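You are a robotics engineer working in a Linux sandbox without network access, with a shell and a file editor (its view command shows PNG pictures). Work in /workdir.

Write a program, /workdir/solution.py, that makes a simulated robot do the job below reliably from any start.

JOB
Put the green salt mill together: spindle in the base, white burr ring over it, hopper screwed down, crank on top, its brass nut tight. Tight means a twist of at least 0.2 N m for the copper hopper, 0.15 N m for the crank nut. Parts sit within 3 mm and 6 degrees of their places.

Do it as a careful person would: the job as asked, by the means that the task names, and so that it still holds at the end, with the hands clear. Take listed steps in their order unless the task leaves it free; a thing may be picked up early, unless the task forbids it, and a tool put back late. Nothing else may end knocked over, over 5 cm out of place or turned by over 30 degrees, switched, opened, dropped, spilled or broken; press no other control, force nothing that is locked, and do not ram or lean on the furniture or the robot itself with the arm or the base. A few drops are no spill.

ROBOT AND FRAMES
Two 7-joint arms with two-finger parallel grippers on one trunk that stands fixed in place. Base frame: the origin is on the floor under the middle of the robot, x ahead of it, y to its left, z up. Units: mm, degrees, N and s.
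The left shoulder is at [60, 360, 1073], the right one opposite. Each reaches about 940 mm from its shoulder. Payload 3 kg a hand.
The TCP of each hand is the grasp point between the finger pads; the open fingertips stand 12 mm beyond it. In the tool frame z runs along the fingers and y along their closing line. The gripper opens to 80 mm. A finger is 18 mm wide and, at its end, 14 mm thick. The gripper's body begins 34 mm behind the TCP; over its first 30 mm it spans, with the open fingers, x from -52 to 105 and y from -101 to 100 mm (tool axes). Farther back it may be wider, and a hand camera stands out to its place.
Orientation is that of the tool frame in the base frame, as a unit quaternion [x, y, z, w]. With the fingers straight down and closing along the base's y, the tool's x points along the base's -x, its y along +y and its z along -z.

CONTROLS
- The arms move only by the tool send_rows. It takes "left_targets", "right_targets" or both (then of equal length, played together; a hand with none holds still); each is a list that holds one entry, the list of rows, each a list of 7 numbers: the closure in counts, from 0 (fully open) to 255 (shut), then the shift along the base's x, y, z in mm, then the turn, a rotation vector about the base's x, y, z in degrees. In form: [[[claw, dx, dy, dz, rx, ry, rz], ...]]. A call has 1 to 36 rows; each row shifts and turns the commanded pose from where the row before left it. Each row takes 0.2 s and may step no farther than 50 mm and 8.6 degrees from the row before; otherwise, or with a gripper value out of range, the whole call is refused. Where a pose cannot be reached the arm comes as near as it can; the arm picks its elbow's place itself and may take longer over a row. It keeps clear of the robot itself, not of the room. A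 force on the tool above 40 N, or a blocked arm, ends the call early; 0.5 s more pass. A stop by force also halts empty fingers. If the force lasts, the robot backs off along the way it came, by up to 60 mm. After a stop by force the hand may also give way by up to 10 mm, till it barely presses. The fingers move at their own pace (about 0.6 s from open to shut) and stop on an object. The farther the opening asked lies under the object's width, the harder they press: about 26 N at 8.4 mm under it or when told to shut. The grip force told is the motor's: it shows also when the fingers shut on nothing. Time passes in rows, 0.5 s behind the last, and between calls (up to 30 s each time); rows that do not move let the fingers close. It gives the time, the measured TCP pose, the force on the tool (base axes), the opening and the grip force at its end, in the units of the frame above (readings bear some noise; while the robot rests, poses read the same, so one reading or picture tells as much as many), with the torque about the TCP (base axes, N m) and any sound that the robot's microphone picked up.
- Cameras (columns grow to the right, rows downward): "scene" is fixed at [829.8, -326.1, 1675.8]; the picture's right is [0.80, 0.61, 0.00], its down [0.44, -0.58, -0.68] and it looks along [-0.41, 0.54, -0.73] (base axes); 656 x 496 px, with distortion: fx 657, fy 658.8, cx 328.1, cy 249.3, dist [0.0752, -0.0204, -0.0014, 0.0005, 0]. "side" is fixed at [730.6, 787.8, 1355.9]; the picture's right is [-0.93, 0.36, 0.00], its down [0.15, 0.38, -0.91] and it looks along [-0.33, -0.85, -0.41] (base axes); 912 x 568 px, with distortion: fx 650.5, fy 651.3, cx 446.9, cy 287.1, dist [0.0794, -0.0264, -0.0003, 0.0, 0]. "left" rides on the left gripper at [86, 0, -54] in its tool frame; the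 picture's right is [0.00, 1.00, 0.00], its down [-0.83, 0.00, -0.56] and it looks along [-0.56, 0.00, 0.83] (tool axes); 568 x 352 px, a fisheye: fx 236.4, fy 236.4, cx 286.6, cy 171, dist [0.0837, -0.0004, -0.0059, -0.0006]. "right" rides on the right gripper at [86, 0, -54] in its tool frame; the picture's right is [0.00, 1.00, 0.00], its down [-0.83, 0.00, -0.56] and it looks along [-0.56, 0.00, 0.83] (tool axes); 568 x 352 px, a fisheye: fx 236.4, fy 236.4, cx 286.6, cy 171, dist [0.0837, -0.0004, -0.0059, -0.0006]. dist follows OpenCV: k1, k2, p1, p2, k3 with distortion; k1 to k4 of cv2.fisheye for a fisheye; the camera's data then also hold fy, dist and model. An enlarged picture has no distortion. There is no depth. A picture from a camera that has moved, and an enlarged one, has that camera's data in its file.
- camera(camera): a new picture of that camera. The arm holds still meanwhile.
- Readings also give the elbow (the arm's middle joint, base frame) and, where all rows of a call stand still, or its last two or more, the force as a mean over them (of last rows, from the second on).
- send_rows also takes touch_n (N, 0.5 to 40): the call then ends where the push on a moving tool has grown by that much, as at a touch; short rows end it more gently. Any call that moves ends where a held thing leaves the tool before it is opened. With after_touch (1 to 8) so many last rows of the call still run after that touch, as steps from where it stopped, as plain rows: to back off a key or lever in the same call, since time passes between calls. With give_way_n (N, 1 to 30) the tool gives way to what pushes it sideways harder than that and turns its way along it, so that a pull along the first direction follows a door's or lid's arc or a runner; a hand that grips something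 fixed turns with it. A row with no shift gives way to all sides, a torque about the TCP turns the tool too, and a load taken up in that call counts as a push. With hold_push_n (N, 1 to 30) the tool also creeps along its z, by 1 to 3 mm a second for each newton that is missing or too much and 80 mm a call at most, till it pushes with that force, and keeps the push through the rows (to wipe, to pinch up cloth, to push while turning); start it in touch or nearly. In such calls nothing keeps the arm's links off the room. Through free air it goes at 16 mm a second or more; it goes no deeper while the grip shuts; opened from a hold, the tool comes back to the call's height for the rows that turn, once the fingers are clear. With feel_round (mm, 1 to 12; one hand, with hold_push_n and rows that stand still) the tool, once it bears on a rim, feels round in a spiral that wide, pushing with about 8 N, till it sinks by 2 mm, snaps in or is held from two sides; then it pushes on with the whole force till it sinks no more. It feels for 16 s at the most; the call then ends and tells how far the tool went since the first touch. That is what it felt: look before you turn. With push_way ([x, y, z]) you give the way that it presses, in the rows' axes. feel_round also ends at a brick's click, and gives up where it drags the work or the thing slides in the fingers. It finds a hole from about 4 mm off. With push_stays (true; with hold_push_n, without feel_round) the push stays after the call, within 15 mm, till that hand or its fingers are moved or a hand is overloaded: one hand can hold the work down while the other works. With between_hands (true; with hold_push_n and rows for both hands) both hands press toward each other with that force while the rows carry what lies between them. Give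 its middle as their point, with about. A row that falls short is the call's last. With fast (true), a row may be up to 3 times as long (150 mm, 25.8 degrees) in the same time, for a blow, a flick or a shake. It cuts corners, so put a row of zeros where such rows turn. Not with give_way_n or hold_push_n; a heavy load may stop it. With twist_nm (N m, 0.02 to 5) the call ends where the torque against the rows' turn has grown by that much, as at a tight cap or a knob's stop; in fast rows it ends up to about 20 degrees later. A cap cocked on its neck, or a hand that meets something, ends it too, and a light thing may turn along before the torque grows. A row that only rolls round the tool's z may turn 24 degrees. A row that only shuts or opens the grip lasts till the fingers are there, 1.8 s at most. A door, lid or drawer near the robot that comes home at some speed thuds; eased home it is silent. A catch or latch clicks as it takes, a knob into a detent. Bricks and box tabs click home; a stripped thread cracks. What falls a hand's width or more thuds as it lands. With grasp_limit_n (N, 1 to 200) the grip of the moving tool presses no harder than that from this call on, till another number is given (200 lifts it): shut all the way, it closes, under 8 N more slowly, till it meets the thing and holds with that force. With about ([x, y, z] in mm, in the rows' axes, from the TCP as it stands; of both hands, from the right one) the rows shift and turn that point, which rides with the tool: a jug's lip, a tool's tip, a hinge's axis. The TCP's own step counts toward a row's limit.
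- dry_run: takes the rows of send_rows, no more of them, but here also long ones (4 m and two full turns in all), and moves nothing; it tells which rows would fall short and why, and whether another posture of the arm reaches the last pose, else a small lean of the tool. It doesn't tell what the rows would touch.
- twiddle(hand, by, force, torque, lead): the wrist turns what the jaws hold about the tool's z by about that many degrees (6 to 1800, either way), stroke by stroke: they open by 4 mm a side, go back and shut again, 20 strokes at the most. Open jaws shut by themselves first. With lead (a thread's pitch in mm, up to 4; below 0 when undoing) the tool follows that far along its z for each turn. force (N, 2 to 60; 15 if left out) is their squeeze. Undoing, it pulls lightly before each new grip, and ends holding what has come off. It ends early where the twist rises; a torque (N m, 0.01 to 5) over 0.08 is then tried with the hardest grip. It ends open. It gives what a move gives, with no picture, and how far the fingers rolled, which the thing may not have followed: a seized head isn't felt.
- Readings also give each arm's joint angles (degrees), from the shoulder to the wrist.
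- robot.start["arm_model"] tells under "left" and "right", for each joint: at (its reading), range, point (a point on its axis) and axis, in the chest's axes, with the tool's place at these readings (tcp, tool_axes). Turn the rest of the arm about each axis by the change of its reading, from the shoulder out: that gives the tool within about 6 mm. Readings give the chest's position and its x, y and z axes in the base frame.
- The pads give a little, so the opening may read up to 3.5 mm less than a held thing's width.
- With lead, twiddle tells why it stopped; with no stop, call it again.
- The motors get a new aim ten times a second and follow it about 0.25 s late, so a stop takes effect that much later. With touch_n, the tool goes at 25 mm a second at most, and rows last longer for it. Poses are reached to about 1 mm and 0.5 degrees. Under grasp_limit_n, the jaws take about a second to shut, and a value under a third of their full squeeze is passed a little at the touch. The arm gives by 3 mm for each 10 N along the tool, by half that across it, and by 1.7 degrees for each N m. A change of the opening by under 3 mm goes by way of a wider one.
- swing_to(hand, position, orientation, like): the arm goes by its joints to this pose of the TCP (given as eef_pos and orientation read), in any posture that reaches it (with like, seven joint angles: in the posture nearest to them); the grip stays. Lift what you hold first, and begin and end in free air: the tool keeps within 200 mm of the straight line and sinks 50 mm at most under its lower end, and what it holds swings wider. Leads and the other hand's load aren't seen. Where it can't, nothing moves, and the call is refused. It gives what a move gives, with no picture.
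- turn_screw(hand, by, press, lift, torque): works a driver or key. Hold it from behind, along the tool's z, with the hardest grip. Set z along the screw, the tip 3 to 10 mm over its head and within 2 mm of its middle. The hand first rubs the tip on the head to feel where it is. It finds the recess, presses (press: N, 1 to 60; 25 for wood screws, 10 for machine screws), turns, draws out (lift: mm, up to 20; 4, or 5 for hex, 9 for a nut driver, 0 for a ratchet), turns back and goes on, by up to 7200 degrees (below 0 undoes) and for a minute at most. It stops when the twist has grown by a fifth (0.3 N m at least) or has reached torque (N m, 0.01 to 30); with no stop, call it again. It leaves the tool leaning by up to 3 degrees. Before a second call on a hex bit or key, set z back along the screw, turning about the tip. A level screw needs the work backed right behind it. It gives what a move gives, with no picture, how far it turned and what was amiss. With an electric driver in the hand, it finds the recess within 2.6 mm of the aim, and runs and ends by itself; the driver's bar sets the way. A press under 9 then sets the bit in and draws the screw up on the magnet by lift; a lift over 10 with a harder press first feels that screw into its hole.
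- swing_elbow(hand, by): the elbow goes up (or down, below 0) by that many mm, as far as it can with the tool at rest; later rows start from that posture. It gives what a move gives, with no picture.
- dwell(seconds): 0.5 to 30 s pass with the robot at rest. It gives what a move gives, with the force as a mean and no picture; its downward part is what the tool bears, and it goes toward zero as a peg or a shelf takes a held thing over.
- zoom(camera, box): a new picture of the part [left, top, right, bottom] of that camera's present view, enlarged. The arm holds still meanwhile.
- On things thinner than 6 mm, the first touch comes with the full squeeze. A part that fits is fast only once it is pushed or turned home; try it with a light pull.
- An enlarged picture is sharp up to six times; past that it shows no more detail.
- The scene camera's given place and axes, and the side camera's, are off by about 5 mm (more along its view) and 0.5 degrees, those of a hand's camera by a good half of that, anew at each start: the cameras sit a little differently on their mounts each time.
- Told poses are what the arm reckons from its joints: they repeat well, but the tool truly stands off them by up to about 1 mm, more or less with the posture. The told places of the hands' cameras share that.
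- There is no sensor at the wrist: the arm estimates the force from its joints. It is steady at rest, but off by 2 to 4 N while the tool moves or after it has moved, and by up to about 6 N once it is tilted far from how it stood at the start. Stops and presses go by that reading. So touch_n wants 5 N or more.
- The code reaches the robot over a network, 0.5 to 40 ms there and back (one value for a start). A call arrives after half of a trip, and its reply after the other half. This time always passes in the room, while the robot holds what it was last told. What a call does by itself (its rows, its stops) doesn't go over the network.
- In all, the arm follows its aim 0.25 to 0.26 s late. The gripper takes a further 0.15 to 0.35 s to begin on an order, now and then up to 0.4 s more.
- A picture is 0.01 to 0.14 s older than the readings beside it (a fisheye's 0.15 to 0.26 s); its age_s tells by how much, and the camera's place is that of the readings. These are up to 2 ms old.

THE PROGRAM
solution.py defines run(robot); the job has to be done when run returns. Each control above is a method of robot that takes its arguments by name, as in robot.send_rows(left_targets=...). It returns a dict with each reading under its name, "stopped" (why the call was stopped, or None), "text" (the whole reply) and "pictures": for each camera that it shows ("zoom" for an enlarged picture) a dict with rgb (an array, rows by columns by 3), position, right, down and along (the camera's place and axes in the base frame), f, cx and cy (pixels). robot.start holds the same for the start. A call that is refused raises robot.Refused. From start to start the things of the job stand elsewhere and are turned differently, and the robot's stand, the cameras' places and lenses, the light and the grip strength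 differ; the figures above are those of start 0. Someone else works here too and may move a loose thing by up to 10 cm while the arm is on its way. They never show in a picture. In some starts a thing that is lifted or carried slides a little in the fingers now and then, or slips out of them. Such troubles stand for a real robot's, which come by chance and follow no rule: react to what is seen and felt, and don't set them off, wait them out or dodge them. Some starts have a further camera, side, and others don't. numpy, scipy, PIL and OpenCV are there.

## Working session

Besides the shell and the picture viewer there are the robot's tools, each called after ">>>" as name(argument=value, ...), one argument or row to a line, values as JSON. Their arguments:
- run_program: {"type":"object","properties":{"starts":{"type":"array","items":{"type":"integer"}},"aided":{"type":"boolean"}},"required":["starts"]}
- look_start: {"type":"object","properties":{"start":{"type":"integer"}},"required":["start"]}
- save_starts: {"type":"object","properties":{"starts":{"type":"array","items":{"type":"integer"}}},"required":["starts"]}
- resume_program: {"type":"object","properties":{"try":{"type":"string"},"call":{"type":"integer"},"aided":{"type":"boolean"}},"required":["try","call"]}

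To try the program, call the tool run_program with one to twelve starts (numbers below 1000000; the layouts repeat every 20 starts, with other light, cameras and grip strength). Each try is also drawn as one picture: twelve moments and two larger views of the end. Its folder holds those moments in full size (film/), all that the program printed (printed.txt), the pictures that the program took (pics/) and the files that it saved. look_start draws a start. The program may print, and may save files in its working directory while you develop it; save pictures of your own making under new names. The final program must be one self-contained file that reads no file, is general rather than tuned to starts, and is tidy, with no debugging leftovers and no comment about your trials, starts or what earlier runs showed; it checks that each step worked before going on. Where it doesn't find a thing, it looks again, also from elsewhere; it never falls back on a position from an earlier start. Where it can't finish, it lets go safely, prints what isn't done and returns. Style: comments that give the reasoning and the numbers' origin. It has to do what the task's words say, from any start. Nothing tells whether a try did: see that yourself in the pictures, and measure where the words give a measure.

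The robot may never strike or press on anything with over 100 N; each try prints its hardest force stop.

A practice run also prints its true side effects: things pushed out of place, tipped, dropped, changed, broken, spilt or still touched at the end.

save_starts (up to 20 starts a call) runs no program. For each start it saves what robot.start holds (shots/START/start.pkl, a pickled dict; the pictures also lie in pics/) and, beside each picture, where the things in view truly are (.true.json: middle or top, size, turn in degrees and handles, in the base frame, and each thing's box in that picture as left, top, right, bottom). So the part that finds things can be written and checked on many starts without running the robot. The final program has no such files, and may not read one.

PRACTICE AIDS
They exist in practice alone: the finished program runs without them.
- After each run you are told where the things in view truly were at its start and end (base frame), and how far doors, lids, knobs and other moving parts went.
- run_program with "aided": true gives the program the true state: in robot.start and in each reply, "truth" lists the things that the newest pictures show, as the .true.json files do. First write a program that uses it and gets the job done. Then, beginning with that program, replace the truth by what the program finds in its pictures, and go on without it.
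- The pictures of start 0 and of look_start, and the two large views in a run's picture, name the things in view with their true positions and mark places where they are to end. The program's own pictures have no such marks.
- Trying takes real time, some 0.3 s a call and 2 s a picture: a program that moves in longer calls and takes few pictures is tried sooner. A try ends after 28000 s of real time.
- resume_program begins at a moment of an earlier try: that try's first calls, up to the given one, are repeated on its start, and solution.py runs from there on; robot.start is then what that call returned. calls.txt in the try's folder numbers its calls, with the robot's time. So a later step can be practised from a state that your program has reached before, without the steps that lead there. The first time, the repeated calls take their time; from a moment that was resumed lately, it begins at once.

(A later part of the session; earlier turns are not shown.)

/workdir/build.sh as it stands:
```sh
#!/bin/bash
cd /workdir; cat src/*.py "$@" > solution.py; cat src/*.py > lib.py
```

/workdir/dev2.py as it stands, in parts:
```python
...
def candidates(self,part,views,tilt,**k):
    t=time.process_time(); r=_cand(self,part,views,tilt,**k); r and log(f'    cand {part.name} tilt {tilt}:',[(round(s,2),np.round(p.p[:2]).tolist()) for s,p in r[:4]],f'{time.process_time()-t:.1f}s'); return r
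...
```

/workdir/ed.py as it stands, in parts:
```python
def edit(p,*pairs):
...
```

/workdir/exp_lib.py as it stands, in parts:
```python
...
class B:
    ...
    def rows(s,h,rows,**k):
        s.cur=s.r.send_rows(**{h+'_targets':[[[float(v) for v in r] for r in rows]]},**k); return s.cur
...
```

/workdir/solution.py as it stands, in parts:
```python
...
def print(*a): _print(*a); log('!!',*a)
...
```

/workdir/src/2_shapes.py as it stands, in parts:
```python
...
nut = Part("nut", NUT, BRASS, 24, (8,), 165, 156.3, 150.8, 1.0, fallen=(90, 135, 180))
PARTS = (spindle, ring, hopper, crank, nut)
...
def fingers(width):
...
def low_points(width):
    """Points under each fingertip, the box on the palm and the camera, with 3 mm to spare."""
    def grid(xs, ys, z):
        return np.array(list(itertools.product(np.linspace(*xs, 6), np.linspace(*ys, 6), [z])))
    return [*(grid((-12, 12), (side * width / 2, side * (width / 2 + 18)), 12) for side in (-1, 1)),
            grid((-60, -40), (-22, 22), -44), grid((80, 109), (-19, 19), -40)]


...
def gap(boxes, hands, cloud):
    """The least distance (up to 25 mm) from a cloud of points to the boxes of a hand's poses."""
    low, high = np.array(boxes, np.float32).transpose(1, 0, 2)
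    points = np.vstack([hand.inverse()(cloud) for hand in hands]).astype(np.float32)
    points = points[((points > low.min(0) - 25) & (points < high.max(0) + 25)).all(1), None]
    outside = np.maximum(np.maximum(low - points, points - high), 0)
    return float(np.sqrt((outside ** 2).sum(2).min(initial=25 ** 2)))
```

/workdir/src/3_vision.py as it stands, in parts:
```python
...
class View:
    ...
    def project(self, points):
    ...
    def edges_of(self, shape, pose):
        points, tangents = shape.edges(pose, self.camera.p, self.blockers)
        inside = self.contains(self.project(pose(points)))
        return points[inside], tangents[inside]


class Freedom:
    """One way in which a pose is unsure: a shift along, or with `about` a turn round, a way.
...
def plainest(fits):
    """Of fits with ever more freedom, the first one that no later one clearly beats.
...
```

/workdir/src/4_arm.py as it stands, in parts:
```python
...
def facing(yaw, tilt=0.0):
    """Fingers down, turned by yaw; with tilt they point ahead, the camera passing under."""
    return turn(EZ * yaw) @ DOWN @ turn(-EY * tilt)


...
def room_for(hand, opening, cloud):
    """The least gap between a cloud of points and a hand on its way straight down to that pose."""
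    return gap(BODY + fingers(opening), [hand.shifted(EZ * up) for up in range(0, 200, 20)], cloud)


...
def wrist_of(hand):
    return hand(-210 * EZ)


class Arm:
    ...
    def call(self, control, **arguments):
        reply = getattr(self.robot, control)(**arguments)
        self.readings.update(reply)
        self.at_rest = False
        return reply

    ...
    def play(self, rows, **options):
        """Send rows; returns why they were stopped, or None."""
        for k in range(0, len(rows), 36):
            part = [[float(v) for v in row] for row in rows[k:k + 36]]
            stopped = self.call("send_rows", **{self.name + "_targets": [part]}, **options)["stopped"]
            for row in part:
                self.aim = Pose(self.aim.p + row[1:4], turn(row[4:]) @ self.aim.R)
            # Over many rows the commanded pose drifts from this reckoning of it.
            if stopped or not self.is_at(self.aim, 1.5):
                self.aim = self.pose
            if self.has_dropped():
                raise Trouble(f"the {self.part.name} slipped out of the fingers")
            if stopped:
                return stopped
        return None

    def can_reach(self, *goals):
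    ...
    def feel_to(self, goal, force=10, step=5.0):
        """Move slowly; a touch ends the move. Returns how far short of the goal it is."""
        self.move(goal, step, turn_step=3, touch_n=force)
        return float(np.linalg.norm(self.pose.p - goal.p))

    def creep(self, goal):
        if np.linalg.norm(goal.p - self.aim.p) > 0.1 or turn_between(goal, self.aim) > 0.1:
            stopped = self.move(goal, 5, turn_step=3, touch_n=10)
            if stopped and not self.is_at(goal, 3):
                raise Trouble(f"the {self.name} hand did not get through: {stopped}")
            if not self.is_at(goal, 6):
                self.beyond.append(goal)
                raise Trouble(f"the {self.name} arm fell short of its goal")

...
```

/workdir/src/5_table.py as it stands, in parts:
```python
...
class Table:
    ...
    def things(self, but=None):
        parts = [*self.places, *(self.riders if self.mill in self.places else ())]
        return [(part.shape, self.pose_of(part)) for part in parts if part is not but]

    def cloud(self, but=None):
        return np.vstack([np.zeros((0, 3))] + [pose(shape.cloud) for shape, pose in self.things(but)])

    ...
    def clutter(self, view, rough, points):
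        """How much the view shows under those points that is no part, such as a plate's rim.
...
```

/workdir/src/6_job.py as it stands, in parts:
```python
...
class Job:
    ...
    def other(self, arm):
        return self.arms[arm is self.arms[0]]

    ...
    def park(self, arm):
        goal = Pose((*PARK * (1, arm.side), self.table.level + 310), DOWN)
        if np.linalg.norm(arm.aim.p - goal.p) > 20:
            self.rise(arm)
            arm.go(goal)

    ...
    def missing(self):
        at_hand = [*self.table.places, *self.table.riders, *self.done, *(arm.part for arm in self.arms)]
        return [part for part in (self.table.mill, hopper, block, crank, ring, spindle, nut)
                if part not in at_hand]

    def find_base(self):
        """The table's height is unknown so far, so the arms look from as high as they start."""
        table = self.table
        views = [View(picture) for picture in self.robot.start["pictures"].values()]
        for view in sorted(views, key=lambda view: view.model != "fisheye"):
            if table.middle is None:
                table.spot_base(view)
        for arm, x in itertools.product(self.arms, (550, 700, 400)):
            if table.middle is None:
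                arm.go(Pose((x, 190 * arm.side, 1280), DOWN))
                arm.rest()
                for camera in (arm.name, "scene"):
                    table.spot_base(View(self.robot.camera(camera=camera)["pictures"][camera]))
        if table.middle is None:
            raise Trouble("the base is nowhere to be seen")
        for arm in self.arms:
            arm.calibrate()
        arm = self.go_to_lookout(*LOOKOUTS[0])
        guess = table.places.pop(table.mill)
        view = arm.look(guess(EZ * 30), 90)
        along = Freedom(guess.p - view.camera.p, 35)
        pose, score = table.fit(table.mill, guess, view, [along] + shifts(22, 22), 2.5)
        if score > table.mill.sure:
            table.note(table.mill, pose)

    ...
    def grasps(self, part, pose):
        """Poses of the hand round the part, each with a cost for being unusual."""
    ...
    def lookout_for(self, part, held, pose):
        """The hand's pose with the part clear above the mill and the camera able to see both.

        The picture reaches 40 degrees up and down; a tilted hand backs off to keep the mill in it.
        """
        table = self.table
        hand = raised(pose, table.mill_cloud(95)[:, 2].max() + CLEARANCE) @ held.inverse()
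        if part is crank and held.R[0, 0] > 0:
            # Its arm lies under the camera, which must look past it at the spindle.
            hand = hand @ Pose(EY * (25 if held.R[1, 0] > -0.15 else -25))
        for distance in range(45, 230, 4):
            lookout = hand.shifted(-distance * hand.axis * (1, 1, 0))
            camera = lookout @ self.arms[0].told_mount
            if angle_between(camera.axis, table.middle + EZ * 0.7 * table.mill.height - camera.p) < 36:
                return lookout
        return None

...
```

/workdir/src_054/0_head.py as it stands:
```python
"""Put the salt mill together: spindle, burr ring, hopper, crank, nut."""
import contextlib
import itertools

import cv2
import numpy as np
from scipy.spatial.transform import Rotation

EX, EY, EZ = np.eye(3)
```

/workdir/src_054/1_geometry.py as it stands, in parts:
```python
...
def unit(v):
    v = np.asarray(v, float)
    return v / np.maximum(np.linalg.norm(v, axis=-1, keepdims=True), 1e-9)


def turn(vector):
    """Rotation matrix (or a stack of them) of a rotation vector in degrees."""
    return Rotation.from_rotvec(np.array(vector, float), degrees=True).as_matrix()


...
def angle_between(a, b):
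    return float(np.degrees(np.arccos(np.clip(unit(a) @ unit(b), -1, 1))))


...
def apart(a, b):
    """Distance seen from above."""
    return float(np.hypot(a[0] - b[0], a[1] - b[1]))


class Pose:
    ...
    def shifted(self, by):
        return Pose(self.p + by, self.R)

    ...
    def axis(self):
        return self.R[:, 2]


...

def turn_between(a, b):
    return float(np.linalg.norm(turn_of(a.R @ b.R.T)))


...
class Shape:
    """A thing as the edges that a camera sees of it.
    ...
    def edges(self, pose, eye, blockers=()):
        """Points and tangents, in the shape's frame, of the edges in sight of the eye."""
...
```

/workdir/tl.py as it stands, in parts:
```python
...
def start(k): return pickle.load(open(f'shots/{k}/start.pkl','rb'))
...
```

```bash
cd /workdir && sed -n 84,200p src/1_geometry.py; cat src/3_vision.py
```

```text
# ---------------------------------------------------------------------------

class Shape:
    """A thing as the edges that a camera sees of it.

    bodies: (x, outline) of solids of revolution; they hide what is behind them
    rims:   (x, radius, z) of circular edges
    flanks: (x, r0, z0, r1, z1) of cylinders and cones, seen by their two sides
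    lines:  (from, to) of straight edges
    boxes:  (low corner, high corner) of further solids
    """
    CELL = 0.125

    def __init__(self, bodies=(), rims=(), flanks=(), lines=(), boxes=()):
        self.bodies, self.rims, self.flanks = list(bodies), list(rims), list(flanks)
        self.boxes = boxes
        self.sections = [(x, self._filled(outline)) for x, outline in bodies]
        self.cloud = self._surface()
        points, tangents = [np.zeros((0, 3))], [np.zeros((0, 3))]
        for x, r, z in rims:
            a = np.linspace(0, 2 * np.pi, int(np.clip(4 * r, 12, 100)), endpoint=False)
            points.append(np.c_[x + r * np.cos(a), r * np.sin(a), z + 0 * a])
            tangents.append(np.c_[-np.sin(a), np.cos(a), 0 * a])
        for a, b in lines:
            along = self._along(a, b)
            points.append(along[0])
            tangents.append(along[1])
        self.points, self.tangents = np.vstack(points), np.vstack(tangents)

    @staticmethod
    def _along(a, b):
        a, b = np.array(a, float), np.array(b, float)
        n = int(np.clip(np.linalg.norm(b - a) / 1.2, 5, 40))
        return a + (np.arange(n)[:, None] + 1) / (n + 1) * (b - a), np.tile(unit(b - a), (n, 1))

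    def _filled(self, outline):
        """The body's section, shrunk by 0.4 mm so that it does not hide its own edges."""
        corners = np.round(np.array(outline) / self.CELL).astype(np.int32)
        width, height = corners.max(0) + 2
        half = cv2.fillPoly(np.zeros((height, width), np.uint8), [corners], 1)
        whole = cv2.erode(np.hstack([half[:, ::-1], half]), np.ones((7, 7)), borderValue=0)
        return whole[:, width:] > 0

    def _surface(self):
        """Points about 5 mm apart all over the solids, for judging clearance."""
        points = [np.zeros((0, 3))]
        for x, outline in self.bodies:
            for a, b in zip(outline, outline[1:] + outline[:1]):
                for r, z in np.linspace(a, b, 1 + int(np.hypot(*np.subtract(a, b)) / 5), False):
                    around = np.linspace(0, 2 * np.pi, 4 + int(1.3 * r), False)
                    points.append(np.c_[x + r * np.cos(around), r * np.sin(around), z + 0 * around])
        for low, high in self.boxes:
            ticks = [np.linspace(a, b, 2 + int((b - a) / 6)) for a, b in zip(low, high)]
            points.append(np.reshape(np.meshgrid(*ticks), (3, -1)).T)
        return np.vstack(points)

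    def topped(self, other, height):
        """This shape with another round one on the same axis, its foot at that height."""
        return Shape(
            self.bodies + [(x, [(r, z + height) for r, z in outline]) for x, outline in other.bodies],
            self.rims + [(x, r, z + height) for x, r, z in other.rims],
            self.flanks + [(x, r0, z0 + height, r1, z1 + height) for x, r0, z0, r1, z1 in other.flanks])

    def hides(self, points, eye):
        way = unit(eye - points)
        hidden = np.zeros(len(points), bool)
        for x, section in self.sections:
            nearest = ((np.array([x, 0, 0]) - points)[:, :2] * way[:, :2]).sum(1)
            nearest /= np.maximum((way[:, :2] ** 2).sum(1), 1e-6)
            first = np.clip(nearest - 90, 0.5, 60)
            steps = (first[:, None] + np.arange(0, 150, 0.75))[..., None]
            q = (points[:, None] + steps * way[:, None]).astype(np.float32) / self.CELL
            r = np.hypot(q[..., 0] - x / self.CELL, q[..., 1]).astype(int)
            z = q[..., 2].astype(int)
            hidden |= section[np.clip(z, 0, len(section) - 1),
                              np.minimum(r, section.shape[1] - 1)].any(1)
        for low, high in self.boxes:
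            with np.errstate(divide="ignore", invalid="ignore"):
                a, b = (np.array(low) - points) / way, (np.array(high) - points) / way
            enters, leaves = np.minimum(a, b).max(1), np.maximum(a, b).min(1)
            hidden |= leaves > np.maximum(enters, 0) + 0.5
        return hidden

    def edges(self, pose, eye, blockers=()):
        """Points and tangents, in the shape's frame, of the edges in sight of the eye."""
        own_eye = pose.inverse()(eye)
        points, tangents = [self.points], [self.tangents]
        for x, r0, z0, r1, z1 in self.flanks:
            dx, dy, height = own_eye - (x, 0, z0)
            grazing = (r0 + (r1 - r0) * height / (z1 - z0)) / max(np.hypot(dx, dy), 1e-6)
            for side in (-1, 1) if abs(grazing) < 1 else ():
                a = np.arctan2(dy, dx) + side * np.arccos(grazing)
                along = self._along((x + r0 * np.cos(a), r0 * np.sin(a), z0),
                                    (x + r1 * np.cos(a), r1 * np.sin(a), z1))
                points.append(along[0])
                tangents.append(along[1])
        points, tangents = np.vstack(points), np.vstack(tangents)
        seen = ~self.hides(points, own_eye)
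        for shape, place in blockers:
            seen &= ~shape.hides((place.inverse() @ pose)(points), place.inverse()(eye))
        return points[seen], tangents[seen]


def polygon(sides, across_flats, z):
    """Its edges; two of them lie across x."""
    radius = across_flats / 2 / np.cos(np.pi / sides)
    corners = [heading(360 / sides * (k + 0.5)) * radius + EZ * z for k in range(sides + 1)]
    return list(zip(corners, corners[1:]))


def prism(sides, across_flats, low, high):
    foot = polygon(sides, across_flats, low)
    return foot + polygon(sides, across_flats, high) + [(a, a + EZ * (high - low)) for a, _ in foot]




# ---------------------------------------------------------------------------
# Seeing: shapes are matched to the edges of a picture. Only an edge's
# direction counts, so the light and the colour cast do not matter.
# ---------------------------------------------------------------------------

def sample(image, where):
    """The image's values at an (n, m, 2) array of pixel places; zero outside it."""
    where = np.asarray(where, np.float32)
    return np.vstack([cv2.remap(image, where[k:k + 30000], None, cv2.INTER_LINEAR)
                      for k in range(0, len(where), 30000)])


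def camera_pose(picture):
    axes = np.array([picture["right"], picture["down"], picture["along"]], float).T
    return Pose(picture["position"], Rotation.from_matrix(axes).as_matrix())


class View:
    """A picture with its camera. In the way, as (shape, pose): its own hand; all blockers."""

    def __init__(self, picture):
        self.rgb = np.asarray(picture["rgb"])
        self.camera = camera_pose(picture)
        self.focal = np.array([picture["f"], picture.get("fy", picture["f"])], np.float32)
        self.centre = np.array([picture["cx"], picture["cy"]], np.float32)
        self.model, self.dist = picture.get("model"), picture.get("dist")
        self.hand, self.blockers, self.tool = [], [], None
        # The root evens out the contrast of black, green and white parts.
        self.tones = np.sqrt(self.rgb.astype(np.float32) / 255 + 0.01)
        self._fields = {}

    def project(self, points):
        q = (np.asarray(points, np.float32) - self.camera.p.astype(np.float32)) \
            @ self.camera.R.astype(np.float32)
        xy = q[..., :2] / np.maximum(q[..., 2:], 1e-3)
        if self.model is not None:
            k = [float(v) for v in self.dist]
            r = np.maximum(np.linalg.norm(xy, axis=-1, keepdims=True), 1e-6)
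            if self.model == "fisheye":
                a = np.arctan(r)
                xy = xy / r * a * np.polyval(k[::-1] + [1], a * a)
            else:
                r2, x, y = np.minimum(r * r, 2), xy[..., :1], xy[..., 1:]
                xy = xy * np.polyval([k[4], k[1], k[0], 1], r2) + np.concatenate(
                    [2 * k[2] * x * y + k[3] * (r2 + 2 * x * x),
                     2 * k[3] * x * y + k[2] * (r2 + 2 * y * y)], axis=-1)
        return xy * self.focal + self.centre

    def contains(self, pixels, margin=3):
        return ((pixels >= margin) & (pixels < np.array(self.rgb.shape[1::-1]) - margin)).all(-1)

    def scale(self, point):
        """Pixels for each mm at that point."""
        offset = point - self.camera.p
        depth = np.linalg.norm(offset) if self.model == "fisheye" else offset @ self.camera.axis
        return float(self.focal[0] / max(depth, 20))

    def normals(self, points, tangents):
        along = unit(self.project(points + 0.25 * tangents) - self.project(points - 0.25 * tangents))
        return along[..., ::-1] * (-1, 1)

    def field(self, spread):
        """Edge directions as doubled angles, of length up to 1, smeared over spread pixels."""
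        spread = 2 ** (round(2 * np.log2(spread)) / 2) if spread > 0.8 else 0
        if 0 not in self._fields:
            smooth = cv2.GaussianBlur(self.tones, (0, 0), 0.9)
            gx = cv2.Sobel(smooth, cv2.CV_32F, 1, 0) / 8
            gy = cv2.Sobel(smooth, cv2.CV_32F, 0, 1) / 8
            power = (gx * gx + gy * gy).sum(2)
            # Most of any picture is blank, so the median is its grain.
            grain = 6 * np.median(power) + 1e-5
            self._fields[0] = (np.dstack([(gx * gx - gy * gy).sum(2), (2 * gx * gy).sum(2)])
                               / (power + grain)[..., None]).astype(np.float32)
        if spread not in self._fields:
            self._fields[spread] = cv2.GaussianBlur(self._fields[0], (0, 0), spread)
        return self._fields[spread]

    def roughness(self):
        """0 where the picture is blank or softly shaded, up to 1 on the edges of things."""
        smooth = cv2.GaussianBlur(self.tones, (0, 0), 1.2)
        slope = np.hypot(*(cv2.Sobel(smooth, cv2.CV_32F, k, 1 - k) / 8 for k in (0, 1))).max(2)
        return np.clip((slope - 3 * np.median(slope) - 0.001) / 0.005, 0, 1)

    def paleness(self):
        """1 where the picture is about as light as the white table top."""
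        light = cv2.GaussianBlur(self.tones.min(2), (0, 0), 2)
        return (light > 0.78 * np.percentile(light, 88)).astype(np.float32)

    def bareness(self):
        """1 on the blank table top; the plate is as pale, but 0.08 warmer in log(red / blue)."""
        blank = self.paleness() * (1 - self.roughness())
        warmth = cv2.GaussianBlur(2 * np.log(self.tones[..., 0] / self.tones[..., 2]), (0, 0), 4)
        return blank * (warmth < np.percentile(warmth[blank >= blank.max()], 25) + 0.05)

    def around(self, image, points, mm):
        """An image's mean within about mm of the points."""
        spread = mm * self.scale(points.mean(0))
        return sample(cv2.GaussianBlur(image, (0, 0), spread), self.project(points)[:, None])[:, 0]

    def agreement(self, points, tangents, slack=0.0, both_ways=False):
        """For n sets of m edge points: how well the picture's edges run along them, -1 to 1.

        A shape whose edges mostly run one way also agrees with any stripes, such as the bars
        of a rack. both_ways judges those edges and the crosswise ones apart; the worse counts half.
        """
        x, y = np.moveaxis(self.normals(points, tangents), -1, 0)
        wanted = np.dstack([x * x - y * y, 2 * x * y])
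        field = self.field(slack * self.scale(points.reshape(-1, 3).mean(0)))
        agreed = (sample(field, self.project(points)) * wanted).sum(2)
        if not both_ways:
            return agreed.mean(1)
        along = (wanted * unit(wanted.mean(1, keepdims=True))).sum(2)
        worse = np.minimum(*((agreed * w).sum(1) / (w.sum(1) + 1e-6) for w in (1 + along, 1 - along)))
        return (agreed.mean(1) + worse) / 2

    def nearest_edges(self, pixels, normals, reach):
        """Offset along each normal to the best edge within reach pixels, and its weight."""
        steps = np.arange(-reach - 1, reach + 1.01, 0.5)
        if "smooth" not in self._fields:
            self._fields["smooth"] = cv2.GaussianBlur(self.tones, (0, 0), 1.0)
        values = sample(self._fields["smooth"], pixels[:, None] + steps[:, None] * normals[:, None])
        slope, steps = np.linalg.norm(values[:, 2:] - values[:, :-2], axis=2), steps[1:-1]
        peaks = slope[:, 1:-1] * ((slope[:, 1:-1] >= slope[:, 2:]) & (slope[:, 1:-1] > slope[:, :-2]))
        best = (peaks * np.exp(-0.5 * (steps[1:-1] / reach) ** 2)).argmax(1)
        rows = np.arange(len(pixels))
        a, b, c = slope[rows, best], slope[rows, best + 1], slope[rows, best + 2]
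        offset = steps[best + 1] + np.clip(0.25 * (a - c) / np.minimum(a - 2 * b + c, -1e-9), -0.5, 0.5)
        there = sample(self.field(0), (pixels + offset[:, None] * normals)[:, None])[:, 0]
        along = (there[:, 0] * (normals[:, 0] ** 2 - normals[:, 1] ** 2)
                 + there[:, 1] * 2 * normals[:, 0] * normals[:, 1])
        return offset, np.clip(along, 0, 1) ** 2 * (peaks[rows, best] > 0)

    def edges_of(self, shape, pose):
        points, tangents = shape.edges(pose, self.camera.p, self.blockers)
        inside = self.contains(self.project(pose(points)))
        return points[inside], tangents[inside]


class Freedom:
    """One way in which a pose is unsure: a shift along, or with `about` a turn round, a way.

    span is how far to search on either side; the fit takes half of it as the likely error.
    """

    def __init__(self, way, span, about=None):
        self.way, self.span, self.about = unit(way), span, about

    def moved(self, pose, by):
        if self.about is None:
            return pose.shifted(self.way * by)
        return pose.turned(self.way * by, self.about)

    def rate(self, points):
        if self.about is None:
            return np.tile(self.way, (len(points), 1))
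        return np.cross(self.way, points - self.about) * np.pi / 180


def shifts(*spans, axes=np.eye(3)):
    return [Freedom(axes[:, k], span) for k, span in enumerate(spans) if span]


def match(shape, pose, view, both_ways=False):
    """The share of the shape's visible edges that the picture confirms."""
    points, tangents = view.edges_of(shape, pose)
    if len(points) <= 15:
        return 0.0
    return float(view.agreement(pose(points)[None], (tangents @ pose.R.T)[None], 0, both_ways)[0])


def scan(shape, pose, view, freedoms, step, keep):
    """The best poses on a grid whose neighbours lie about step mm apart."""
    points, tangents = (v[::1 + len(v) // 150] for v in view.edges_of(shape, pose))
    if not len(points):
        return [pose]
    R, p, sizes = pose.R[None], pose.p[None], []
    for freedom in freedoms:
        speed = np.sqrt((freedom.rate(pose(points)) ** 2).sum(1).mean())
        n = int(round(freedom.span * speed / step))
        moves = [freedom.moved(Pose(), by)
                 for by in np.linspace(-1, 1, 2 * n + 1) * freedom.span * (n > 0)]
        turns, places = np.array([m.R for m in moves]), np.array([m.p for m in moves])
        p = (np.einsum("mij,nj->nmi", turns, p) + places).reshape(-1, 3)
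        R = np.einsum("mij,njk->nmik", turns, R).reshape(-1, 3, 3)
        sizes.append(len(moves))
    score = np.zeros(len(p))
    for k in range(0, len(p), 4000):
        axes = R[k:k + 4000].transpose(0, 2, 1)
        score[k:k + 4000] = view.agreement(points @ axes + p[k:k + 4000, None], tangents @ axes,
                                           0.6 * step)
    cells = np.array(np.unravel_index(np.arange(len(p)), sizes)).T
    best = []
    while len(best) < keep and np.isfinite(score.max()):
        k = score.argmax()
        best.append(Pose(p[k], R[k]))
        score[np.abs(cells - cells[k]).max(1) <= 1] = -np.inf
    return best


def refine(shape, pose, view, freedoms, reach):
    """Draw the shape's edges onto the nearest picture edges, from reach mm down to 0.3."""
    total = np.zeros(len(freedoms))
    likely = np.diag([2 / freedom.span for freedom in freedoms])
    own_points, tangents = view.edges_of(shape, pose)
    for width in np.geomspace(max(reach, 0.3), 0.3, 5) if len(own_points) >= 5 else ():
        points = pose(own_points)
        scale = view.scale(points.mean(0))
        pixels, normals = view.project(points), view.normals(points, tangents @ pose.R.T)
        offsets, weights = view.nearest_edges(pixels, normals, max(2, round(width * scale)))
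        noise = max(0.6, 0.25 * width * scale)
        rates = np.array([((view.project(points + 0.1 * freedom.rate(points)) - pixels)
                           * normals).sum(1) * 10 for freedom in freedoms]).T / noise
        offsets, move = offsets / noise, np.zeros(len(freedoms))
        for _ in range(8):
            # Neighbouring points err alike, so each counts as a tenth of a measurement.
            w = np.sqrt(0.1 * weights / (1 + (rates @ move - offsets) ** 2))
            move = np.linalg.lstsq(np.vstack([rates * w[:, None], likely]),
                                   np.r_[offsets * w, -likely @ total], rcond=None)[0]
        for freedom, by in zip(freedoms, move):
            pose = freedom.moved(pose, by)
        total += move
    return pose


def fit(shape, guess, view, freedoms, step=1.0, keep=4):
    """The pose near the guess that suits the picture best, and how well it does."""
    poses = [refine(shape, pose, view, freedoms, step)
             for pose in scan(shape, guess, view, freedoms, step, keep)]
    pose = max(poses, key=lambda pose: match(shape, pose, view))
    pose = refine(shape, pose, view, freedoms, 0.4)
    return pose, match(shape, pose, view)


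def plainest(fits):
    """Of fits with ever more freedom, the first one that no later one clearly beats.

    One picture tells distance poorly, so a free fit can gain a little by going far astray.
    """
    best = None
    for pose, score in fits:
        if best is None or score > best[1] + 0.07:
            best = pose, score
    return best


def spots(part, tilt, view, places, step, keep):
    """The likeliest poses of a part resting at that tilt, among places that lie step mm apart."""
    if not len(places):
        return []
    shape, rest, is_round = part.shape, part.resting(tilt), part.round and tilt % 180 == 0
    # Counted from the direction to the camera, a shape looks much the same at all places.
    away = turn(EZ * np.degrees(np.arctan2(*(places - view.camera.p).T[1::-1]))[:, None])
    typical = np.argsort(np.linalg.norm(places - view.camera.p, axis=1))[len(places) // 2]
    reach = np.sqrt((rest(shape.cloud)[:, :2] ** 2).sum(1).mean())
    spins = [0] if is_round else np.linspace(0, 360, int(2 * np.pi * reach / step), False)
    models = [Pose(R=turn(EZ * spin)) @ rest for spin in spins]
    scores = []
    for model in models:
        points, tangents = shape.edges(Pose(places[typical], away[typical]) @ model, view.camera.p)
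        some = slice(None, None, 1 + len(points) // (90 if is_round else 60))
        axes = away.transpose(0, 2, 1)
        scores.append(view.agreement(model(points[some]) @ axes + places[:, None],
                                     tangents[some] @ model.R.T @ axes, 0.5 * step, True))
    score, spin = np.max(scores, axis=0), np.argmax(scores, axis=0)
    best = []
    while len(best) < keep and score.max() > 0:
        k = score.argmax()
        best.append(Pose(places[k], away[k]) @ models[spin[k]])
        score[np.linalg.norm(places - places[k], axis=1) < 12] = 0
    return best


def tint_of(shape, pose, view):
    """The shape's colour against that of the table round it."""
    points = shape.cloud[::1 + len(shape.cloud) // 300]
    points = pose(points[~shape.hides(points, pose.inverse()(view.camera.p))])
    middle = np.r_[points.mean(0)[:2], points[:, 2].min()]
    around = np.array([middle + r * heading(a) for a in range(0, 360, 10) for r in (45, 70, 95)])
    colours = []
    for where in view.project(points), view.project(around):
        where = where[view.contains(where)].astype(int)
        colours.append(np.log(view.rgb[where[:, 1], where[:, 0]] + 8.0).reshape(-1, 3))
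    if min(map(len, colours)) < 3:
        return np.full(2, np.inf)
    # The table is the brighter half of the surroundings; the rest is shadow, floor or things.
    table = colours[1][colours[1].sum(1) >= np.median(colours[1].sum(1))]
    own, white = (np.median(c[:, [0, 2]] - c[:, [1]], axis=0) for c in (colours[0], table))
    return own - white
```

```bash
cd /workdir; ./build.sh; awk '{ if (length($0)>100) print FILENAME": "FNR": "length($0) }' solution.py | wc -l;  awk '{ if (length($0)>110) print FILENAME": "FNR": "length($0) }' solution.py
```

```text
33
solution.py: 1329: 116
solution.py: 1723: 112
```

```bash
cd /workdir && ./build.sh && python3 - <<'E'
import ast,re,collections
src=open('solution.py').read(); t=ast.parse(src)
names=collections.Counter()
for n in ast.walk(t):
    if isinstance(n,ast.Name) and isinstance(n.ctx,ast.Load): names[n.id]+=1
    if isinstance(n,ast.Attribute) and isinstance(n.ctx,ast.Load): names[n.attr]+=1
for n in ast.walk(t):
    if isinstance(n,(ast.FunctionDef,ast.ClassDef)) and not n.name.startswith('__') and not names[n.name]: print('unused def',n.name)
    if isinstance(n,ast.Name) and isinstance(n.ctx,ast.Store) and n.id!='_' and not names[n.id]: print('unused name',n.id,n.lineno)
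    if isinstance(n,ast.Attribute) and isinstance(n.ctx,ast.Store) and not names[n.attr]: print('unused attr',n.attr,n.lineno)
    if isinstance(n,ast.FunctionDef):
        loads={m.id for m in ast.walk(n) if isinstance(m,ast.Name) and isinstance(m.ctx,ast.Load)}
        for a in n.args.args:
            if a.arg not in loads and a.arg!='self': print('unused arg',n.name,a.arg)
        for m in ast.walk(n):
            if isinstance(m,ast.Name) and isinstance(m.ctx,ast.Store) and m.id not in loads and m.id!='_': print('unused local',n.name,m.id)
for i,l in enumerate(src.split('\n'),1):
    if len(l)>104: print(i,len(l),l.strip()[:130])
print(len(src.split('\n')))
E
grep -n "^$" -A2 solution.py | awk -F'[:-]' '{print $1,length($0)}' >/dev/null; python3 - <<'E'
import re
s=open('/workdir/solution.py').read()
print([s[:m.start()].count('\n')+1 for m in re.finditer(r'\n\n\n\n',s)])
print([s[:m.start()].count('\n')+1 for m in re.finditer(r'[^\n]\n\n# ----------',s)])
E
```

```text
unused def run
714 105 self.shoulder = np.array(readings["chest position"]) + robot.start["arm_model"][name]["point"][0]
775 106 return [turn(leans[0] + s * (leans[1] - leans[0])) @ facing(yaws[0] + s * (yaws[1] - yaws[0]))
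1025 108 return len(view.edges_of(part.shape, pose)[0]) > 0.6 * len(part.shape.edges(pose, view.camera.p)[0])
1290 108 cost += 60 * sum(table.clutter(view, rough, hand(points)) for points in low_points(opening))
1329 116 if not {part, table.mill} & {*self.missing()} and apart(table.places[part](part.middle), expected) < 30:
1425 106 cost = 30 / room + (roll / 70) ** 2 + max(0, self.stretch(arm, wrist_of(hand)) - 620) / 50
1530 107 if better and np.linalg.norm(better.p - arm.pose.p) < 7 and turn_between(better, arm.pose) < 8:
1723 112 if gap(fingers(opening), way_in, self.table.cloud()) > 5 and arm.can_reach(above, way_in[-1], stop):
1831
[]
[]
```

```bash
cd /workdir && for f in src/*.py; do awk -v f=$f '{ if (length($0)>100) print f":"FNR": "$0 }' $f; done; tail -c 120 src/1_geometry.py | cat -A | tail -5; head -c 200 src/2_shapes.py
```

```text
src/1_geometry.py:143:             self.bodies + [(x, [(r, z + height) for r, z in outline]) for x, outline in other.bodies],
src/1_geometry.py:145:             self.flanks + [(x, r0, z0 + height, r1, z1 + height) for x, r0, z0, r1, z1 in other.flanks])
src/2_shapes.py:144:     return np.array([corner for low, high in boxes for corner in itertools.product(*zip(low, high))])
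src/3_vision.py:61:         along = unit(self.project(points + 0.25 * tangents) - self.project(points - 0.25 * tangents))
src/3_vision.py:115:         worse = np.minimum(*((agreed * w).sum(1) / (w.sum(1) + 1e-6) for w in (1 + along, 1 - along)))
src/3_vision.py:125:         peaks = slope[:, 1:-1] * ((slope[:, 1:-1] >= slope[:, 2:]) & (slope[:, 1:-1] > slope[:, :-2]))
src/3_vision.py:129:         offset = steps[best + 1] + np.clip(0.25 * (a - c) / np.minimum(a - 2 * b + c, -1e-9), -0.5, 0.5)
src/4_arm.py:60:         self.shoulder = np.array(readings["chest position"]) + robot.start["arm_model"][name]["point"][0]
src/4_arm.py:121:             return [turn(leans[0] + s * (leans[1] - leans[0])) @ facing(yaws[0] + s * (yaws[1] - yaws[0]))
src/4_arm.py:126:         n = int(max(1, np.ceil(np.linalg.norm(goal.p - start.p) / step), np.ceil(degrees / turn_step)))
src/4_arm.py:134:         return np.linalg.norm(self.pose.p - goal.p) < mm and turn_between(self.pose, goal) < 0.6 * mm
src/4_arm.py:140:             stopped = self.call("send_rows", **{self.name + "_targets": [part]}, **options)["stopped"]
src/5_table.py:54:         _, patches = cv2.connectedComponents(self.bare.reshape(side, side).astype(np.uint8), None, 4)
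src/5_table.py:73:         return np.vstack([np.zeros((0, 3))] + [pose(shape.cloud) for shape, pose in self.things(but)])
src/5_table.py:106:         return len(view.edges_of(part.shape, pose)[0]) > 0.6 * len(part.shape.edges(pose, view.camera.p)[0])
src/5_table.py:127:         """(score, pose), the best first, where the views may show the part at one of those tilts."""
src/5_table.py:154:         return plainest(sorted(readings, key=lambda reading: (reading[0].axis[2] < 0.9, -reading[1])))
src/6_job.py:73:         at_hand = [*self.table.places, *self.table.riders, *self.done, *(arm.part for arm in self.arms)]
src/6_job.py:119:                 for score, pose in table.candidates(part, views, part.fallen if fallen else (0,))[:3]:
src/6_job.py:156:         holds = [(EZ * (grip if pose.axis[2] > -0.5 else part.height - grip), yaw, cost + 1.5 * rank)
src/6_job.py:176:         """The arm and pose with the most room round the hand; if possible, one that suits the mill."""
src/6_job.py:192:                 cost += 60 * sum(table.clutter(view, rough, hand(points)) for points in low_points(opening))
src/6_job.py:217:         """Above a grasp; a hand that points ahead would look past the part, so it hangs straight."""
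src/6_job.py:231:             if not {part, table.mill} & {*self.missing()} and apart(table.places[part](part.middle), expected) < 30:
src/6_job.py:324:             landing = roll < (120 if part is crank else 155) and self.landing(part, held, yaw, others)
src/6_job.py:327:                 cost = 30 / room + (roll / 70) ** 2 + max(0, self.stretch(arm, wrist_of(hand)) - 620) / 50
src/6_job.py:350:             if angle_between(camera.axis, table.middle + EZ * 0.7 * table.mill.height - camera.p) < 36:
src/6_job.py:371:             freedoms = [Freedom(closing, min(pitch, 2), pads), Freedom(axes[:, 0], min(skew, 2), pads)]
src/6_job.py:432:             if better and np.linalg.norm(better.p - arm.pose.p) < 7 and turn_between(better, arm.pose) < 8:
src/6_job.py:484:             cost += 400 / (1 + min(room, room_for(next(self.grasps(part, pose))[0], opening, others)))
src/6_job.py:502:         """How the crank is turned on the mill; until the nut is tight it sags by up to 6 degrees."""
src/6_job.py:625:             if gap(fingers(opening), way_in, self.table.cloud()) > 5 and arm.can_reach(above, way_in[-1], stop):
src/6_job.py:731:         print(f"Gave up: {trouble}. Not done:", ", ".join(p.name for p in PARTS if p not in job.done))
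ross_flats, low)$
    return foot + polygon(sides, across_flats, high) + [(a, a + EZ * (high - low)) for a, _ in foot]$
$
$
BASE = Shape(
    bodies=[(0, [(0, 0), (54, 0), (55, 1), (55, 9), (40, 22), (32, 40), (32, 59), (25, 59),
                 (25, 69), (24, 70), (21.5, 70), (20.5, 69), (20.5, 56), (5.5, 56), (4.3, 55),
```

```bash
cd /workdir && cp -r src src_058 && python3 - <<'E'
from ed import edit
open('src/0_head.py','w').write('''"""Put the salt mill together: spindle, burr ring, hopper, crank, nut.

Things are found by matching their known shapes to the edges in the hand cameras' pictures.
Each part is measured three times: on the table, in the fingers together with the mill, and on
the mill. A step that does not check out raises Trouble; the part is then looked for again and
the step repeated. For the nut, the other hand keeps the crank from turning and feels the twist.
"""
import contextlib
import itertools

import cv2
import numpy as np
from scipy.spatial.transform import Rotation

EX, EY, EZ = np.eye(3)


''')
edit('src/1_geometry.py',
 (("        return Shape(\n            self.bodies + [(x,","\n    def hides"),
  """        bodies = [(x, [(r, z + height) for r, z in outline]) for x, outline in other.bodies]
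        rims = [(x, r, z + height) for x, r, z in other.rims]
        flanks = [(x, r0, z0 + height, r1, z1 + height) for x, r0, z0, r1, z1 in other.flanks]
        return Shape(self.bodies + bodies, self.rims + rims, self.flanks + flanks)
"""))
edit('src/2_shapes.py',
 ("    return np.array([corner for low, high in boxes for corner in itertools.product(*zip(low, high))])",
  "    return np.array([corner for box in boxes for corner in itertools.product(*zip(*box))])"))
edit('src/3_vision.py',
 ("        along = unit(self.project(points + 0.25 * tangents) - self.project(points - 0.25 * tangents))\n        return along[..., ::-1] * (-1, 1)",
  "        along = self.project(points + 0.25 * tangents) - self.project(points - 0.25 * tangents)\n        return unit(along)[..., ::-1] * (-1, 1)"),
 ("        worse = np.minimum(*((agreed * w).sum(1) / (w.sum(1) + 1e-6) for w in (1 + along, 1 - along)))\n        return (agreed.mean(1) + worse) / 2",
  "        means = [(agreed * w).sum(1) / (w.sum(1) + 1e-6) for w in (1 + along, 1 - along)]\n        return (agreed.mean(1) + np.minimum(*means)) / 2"),
 ("        peaks = slope[:, 1:-1] * ((slope[:, 1:-1] >= slope[:, 2:]) & (slope[:, 1:-1] > slope[:, :-2]))\n",
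  "        inner = slope[:, 1:-1]\n        peaks = inner * ((inner >= slope[:, 2:]) & (inner > slope[:, :-2]))\n"),
 ("        offset = steps[best + 1] + np.clip(0.25 * (a - c) / np.minimum(a - 2 * b + c, -1e-9), -0.5, 0.5)\n",
  "        vertex = 0.25 * (a - c) / np.minimum(a - 2 * b + c, -1e-9)\n        offset = steps[best + 1] + np.clip(vertex, -0.5, 0.5)\n"))
edit('src/4_arm.py',
 ("""        self.shoulder = np.array(readings["chest position"]) + robot.start["arm_model"][name]["point"][0]
""","""        first_joint = robot.start["arm_model"][name]["point"][0]
        self.shoulder = np.array(readings["chest position"]) + first_joint
"""),
 ("""            return [turn(leans[0] + s * (leans[1] - leans[0])) @ facing(yaws[0] + s * (yaws[1] - yaws[0]))
                    for s in shares]
""","""            return [turn((1 - s) * leans[0] + s * leans[1])
                    @ facing((1 - s) * yaws[0] + s * yaws[1]) for s in shares]
"""),
 ("        n = int(max(1, np.ceil(np.linalg.norm(goal.p - start.p) / step), np.ceil(degrees / turn_step)))",
  "        n = int(np.ceil(max(1, distance(start, goal) / step, degrees / turn_step)))"),
 ("        return np.linalg.norm(self.pose.p - goal.p) < mm and turn_between(self.pose, goal) < 0.6 * mm",
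  "        return distance(self.pose, goal) < mm and turn_between(self.pose, goal) < 0.6 * mm"),
 ("""            part = [[float(v) for v in row] for row in rows[k:k + 36]]
            stopped = self.call("send_rows", **{self.name + "_targets": [part]}, **options)["stopped"]
            for row in part:
""","""            batch = [[float(v) for v in row] for row in rows[k:k + 36]]
            reply = self.call("send_rows", **{self.name + "_targets": [batch]}, **options)
            stopped = reply["stopped"]
            for row in batch:
"""),
 ("        return float(np.linalg.norm(self.pose.p - goal.p))","        return distance(self.pose, goal)"),
 ("        if np.linalg.norm(goal.p - self.aim.p) > 0.1 or turn_between(goal, self.aim) > 0.1:","        if distance(goal, self.aim) > 0.1 or turn_between(goal, self.aim) > 0.1:"))
edit('src/1_geometry.py',
 ("def turn_between(a, b):","def distance(a, b):\n    return float(np.linalg.norm(a.p - b.p))\n\n\ndef turn_between(a, b):"))
edit('src/5_table.py',
 ("        _, patches = cv2.connectedComponents(self.bare.reshape(side, side).astype(np.uint8), None, 4)",
  "        _, patches = cv2.connectedComponents(np.uint8(self.bare.reshape(side, side)), None, 4)"),
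 ("        return np.vstack([np.zeros((0, 3))] + [pose(shape.cloud) for shape, pose in self.things(but)])",
  "        clouds = [pose(shape.cloud) for shape, pose in self.things(but)]\n        return np.vstack([np.zeros((0, 3)), *clouds])"),
 ("        return len(view.edges_of(part.shape, pose)[0]) > 0.6 * len(part.shape.edges(pose, view.camera.p)[0])",
  "        unhindered, _ = part.shape.edges(pose, view.camera.p)\n        return len(view.edges_of(part.shape, pose)[0]) > 0.6 * len(unhindered)"),
 ('"""(score, pose), the best first, where the views may show the part at one of those tilts."""','"""(score, pose), best first, where the views may show the part at one of those tilts."""'),
 ("        return plainest(sorted(readings, key=lambda reading: (reading[0].axis[2] < 0.9, -reading[1])))",
  "        readings.sort(key=lambda reading: (reading[0].axis[2] < 0.9, -reading[1]))\n        return plainest(readings)"))
edit('src/6_job.py',
 ("        if np.linalg.norm(arm.aim.p - goal.p) > 20:","        if distance(arm.aim, goal) > 20:"),
 ("""        at_hand = [*self.table.places, *self.table.riders, *self.done, *(arm.part for arm in self.arms)]
        return [part for part in (self.table.mill, hopper, block, crank, ring, spindle, nut)
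                if part not in at_hand]
""","""        table = self.table
        at_hand = [*table.places, *table.riders, *self.done, *(arm.part for arm in self.arms)]
        return [part for part in (table.mill, hopper, block, crank, ring, spindle, nut)
                if part not in at_hand]
"""),
 ("""                for score, pose in table.candidates(part, views, part.fallen if fallen else (0,))[:3]:
""","""                tilts = part.fallen if fallen else (0,)
                for score, pose in table.candidates(part, views, tilts)[:3]:
"""),
 ("""        holds = [(EZ * (grip if pose.axis[2] > -0.5 else part.height - grip), yaw, cost + 1.5 * rank)
                 for rank, grip in enumerate(part.grips) for yaw, cost in ways]
""","""        grips = [grip if pose.axis[2] > -0.5 else part.height - grip for grip in part.grips]
        holds = [(EZ * grip, yaw, cost + 1.5 * rank)
                 for rank, grip in enumerate(grips) for yaw, cost in ways]
"""),
 ('"""The arm and pose with the most room round the hand; if possible, one that suits the mill."""','"""The arm and pose with most room round the hand; if possible, one that suits the mill."""'),
 ("""                cost += 60 * sum(table.clutter(view, rough, hand(points)) for points in low_points(opening))
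""","""                cost += 60 * sum(table.clutter(view, rough, hand(points))
                                 for points in low_points(opening))
"""),
 ('"""Above a grasp; a hand that points ahead would look past the part, so it hangs straight."""','"""Above a grasp. A hand that points ahead would look past the part: it hangs straight."""'),
 ("""            if not {part, table.mill} & {*self.missing()} and apart(table.places[part](part.middle), expected) < 30:
""","""            seen = part in table.places and table.mill in table.places
            if seen and apart(table.places[part](part.middle), expected) < 30:
"""),
 ("""            landing = roll < (120 if part is crank else 155) and self.landing(part, held, yaw, others)
            if landing:
                pose, room = landing
                cost = 30 / room + (roll / 70) ** 2 + max(0, self.stretch(arm, wrist_of(hand)) - 620) / 50
""","""            most = 120 if part is crank else 155
            landing = roll < most and self.landing(part, held, yaw, others)
            if landing:
                pose, room = landing
                stretch = self.stretch(arm, wrist_of(hand))
                cost = 30 / room + (roll / 70) ** 2 + max(0, stretch - 620) / 50
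"""),
 ("""            if angle_between(camera.axis, table.middle + EZ * 0.7 * table.mill.height - camera.p) < 36:
""","""            if angle_between(camera.axis, target - camera.p) < 36:
"""),
 ("""        for distance in range(45, 230, 4):
            lookout = hand.shifted(-distance * hand.axis * (1, 1, 0))
""","""        target = table.middle + EZ * 0.7 * table.mill.height
        for back in range(45, 230, 4):
            lookout = hand.shifted(-back * hand.axis * (1, 1, 0))
"""),
 ("""            freedoms = [Freedom(closing, min(pitch, 2), pads), Freedom(axes[:, 0], min(skew, 2), pads)]
""","""            freedoms = [Freedom(closing, min(pitch, 2), pads),
                        Freedom(axes[:, 0], min(skew, 2), pads)]
"""),
 ("            if better and np.linalg.norm(better.p - arm.pose.p) < 7 and turn_between(better, arm.pose) < 8:",
  "            if better and distance(better, arm.pose) < 7 and turn_between(better, arm.pose) < 8:"),
 ("""            cost += 400 / (1 + min(room, room_for(next(self.grasps(part, pose))[0], opening, others)))
""","""            next_grasp, _ = next(self.grasps(part, pose))
            cost += 400 / (1 + min(room, room_for(next_grasp, opening, others)))
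"""),
 ('"""How the crank is turned on the mill; until the nut is tight it sags by up to 6 degrees."""','"""How the crank is turned on the mill; under a loose nut it sags by up to 6 degrees."""'),
 ("""            if gap(fingers(opening), way_in, self.table.cloud()) > 5 and arm.can_reach(above, way_in[-1], stop):
""","""            room = gap(fingers(opening), way_in, self.table.cloud())
            if room > 5 and arm.can_reach(above, way_in[-1], stop):
"""),
 ("""        print(f"Gave up: {trouble}. Not done:", ", ".join(p.name for p in PARTS if p not in job.done))
""","""        undone = ", ".join(part.name for part in PARTS if part not in job.done)
        print(f"Gave up: {trouble}. Not done: {undone}.")
"""))
E
for f in src/*.py; do awk -v f=$f '{ if (length($0)>100) print f":"FNR": "$0 }' $f; done; grep -n "distance" src/*.py; ./build.sh dev2.py; python3 -c "import solution"
```

```text
src/1_geometry.py:77:def distance(a, b):
src/2_shapes.py:148:    """The least distance (up to 25 mm) from a cloud of points to the boxes of a hand's poses."""
src/3_vision.py:241:    One picture tells distance poorly, so a free fit can gain a little by going far astray.
src/4_arm.py:127:        n = int(np.ceil(max(1, distance(start, goal) / step, degrees / turn_step)))
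src/4_arm.py:135:        return distance(self.pose, goal) < mm and turn_between(self.pose, goal) < 0.6 * mm
src/4_arm.py:190:        return distance(self.pose, goal)
src/4_arm.py:193:        if distance(goal, self.aim) > 0.1 or turn_between(goal, self.aim) > 0.1:
src/5_table.py:57:        return 5 * cv2.distanceTransform(np.uint8(patches == top), cv2.DIST_L2, 3)
src/6_job.py:51:        if distance(arm.aim, goal) > 20:
src/6_job.py:441:            if better and distance(better, arm.pose) < 7 and turn_between(better, arm.pose) < 8:
```

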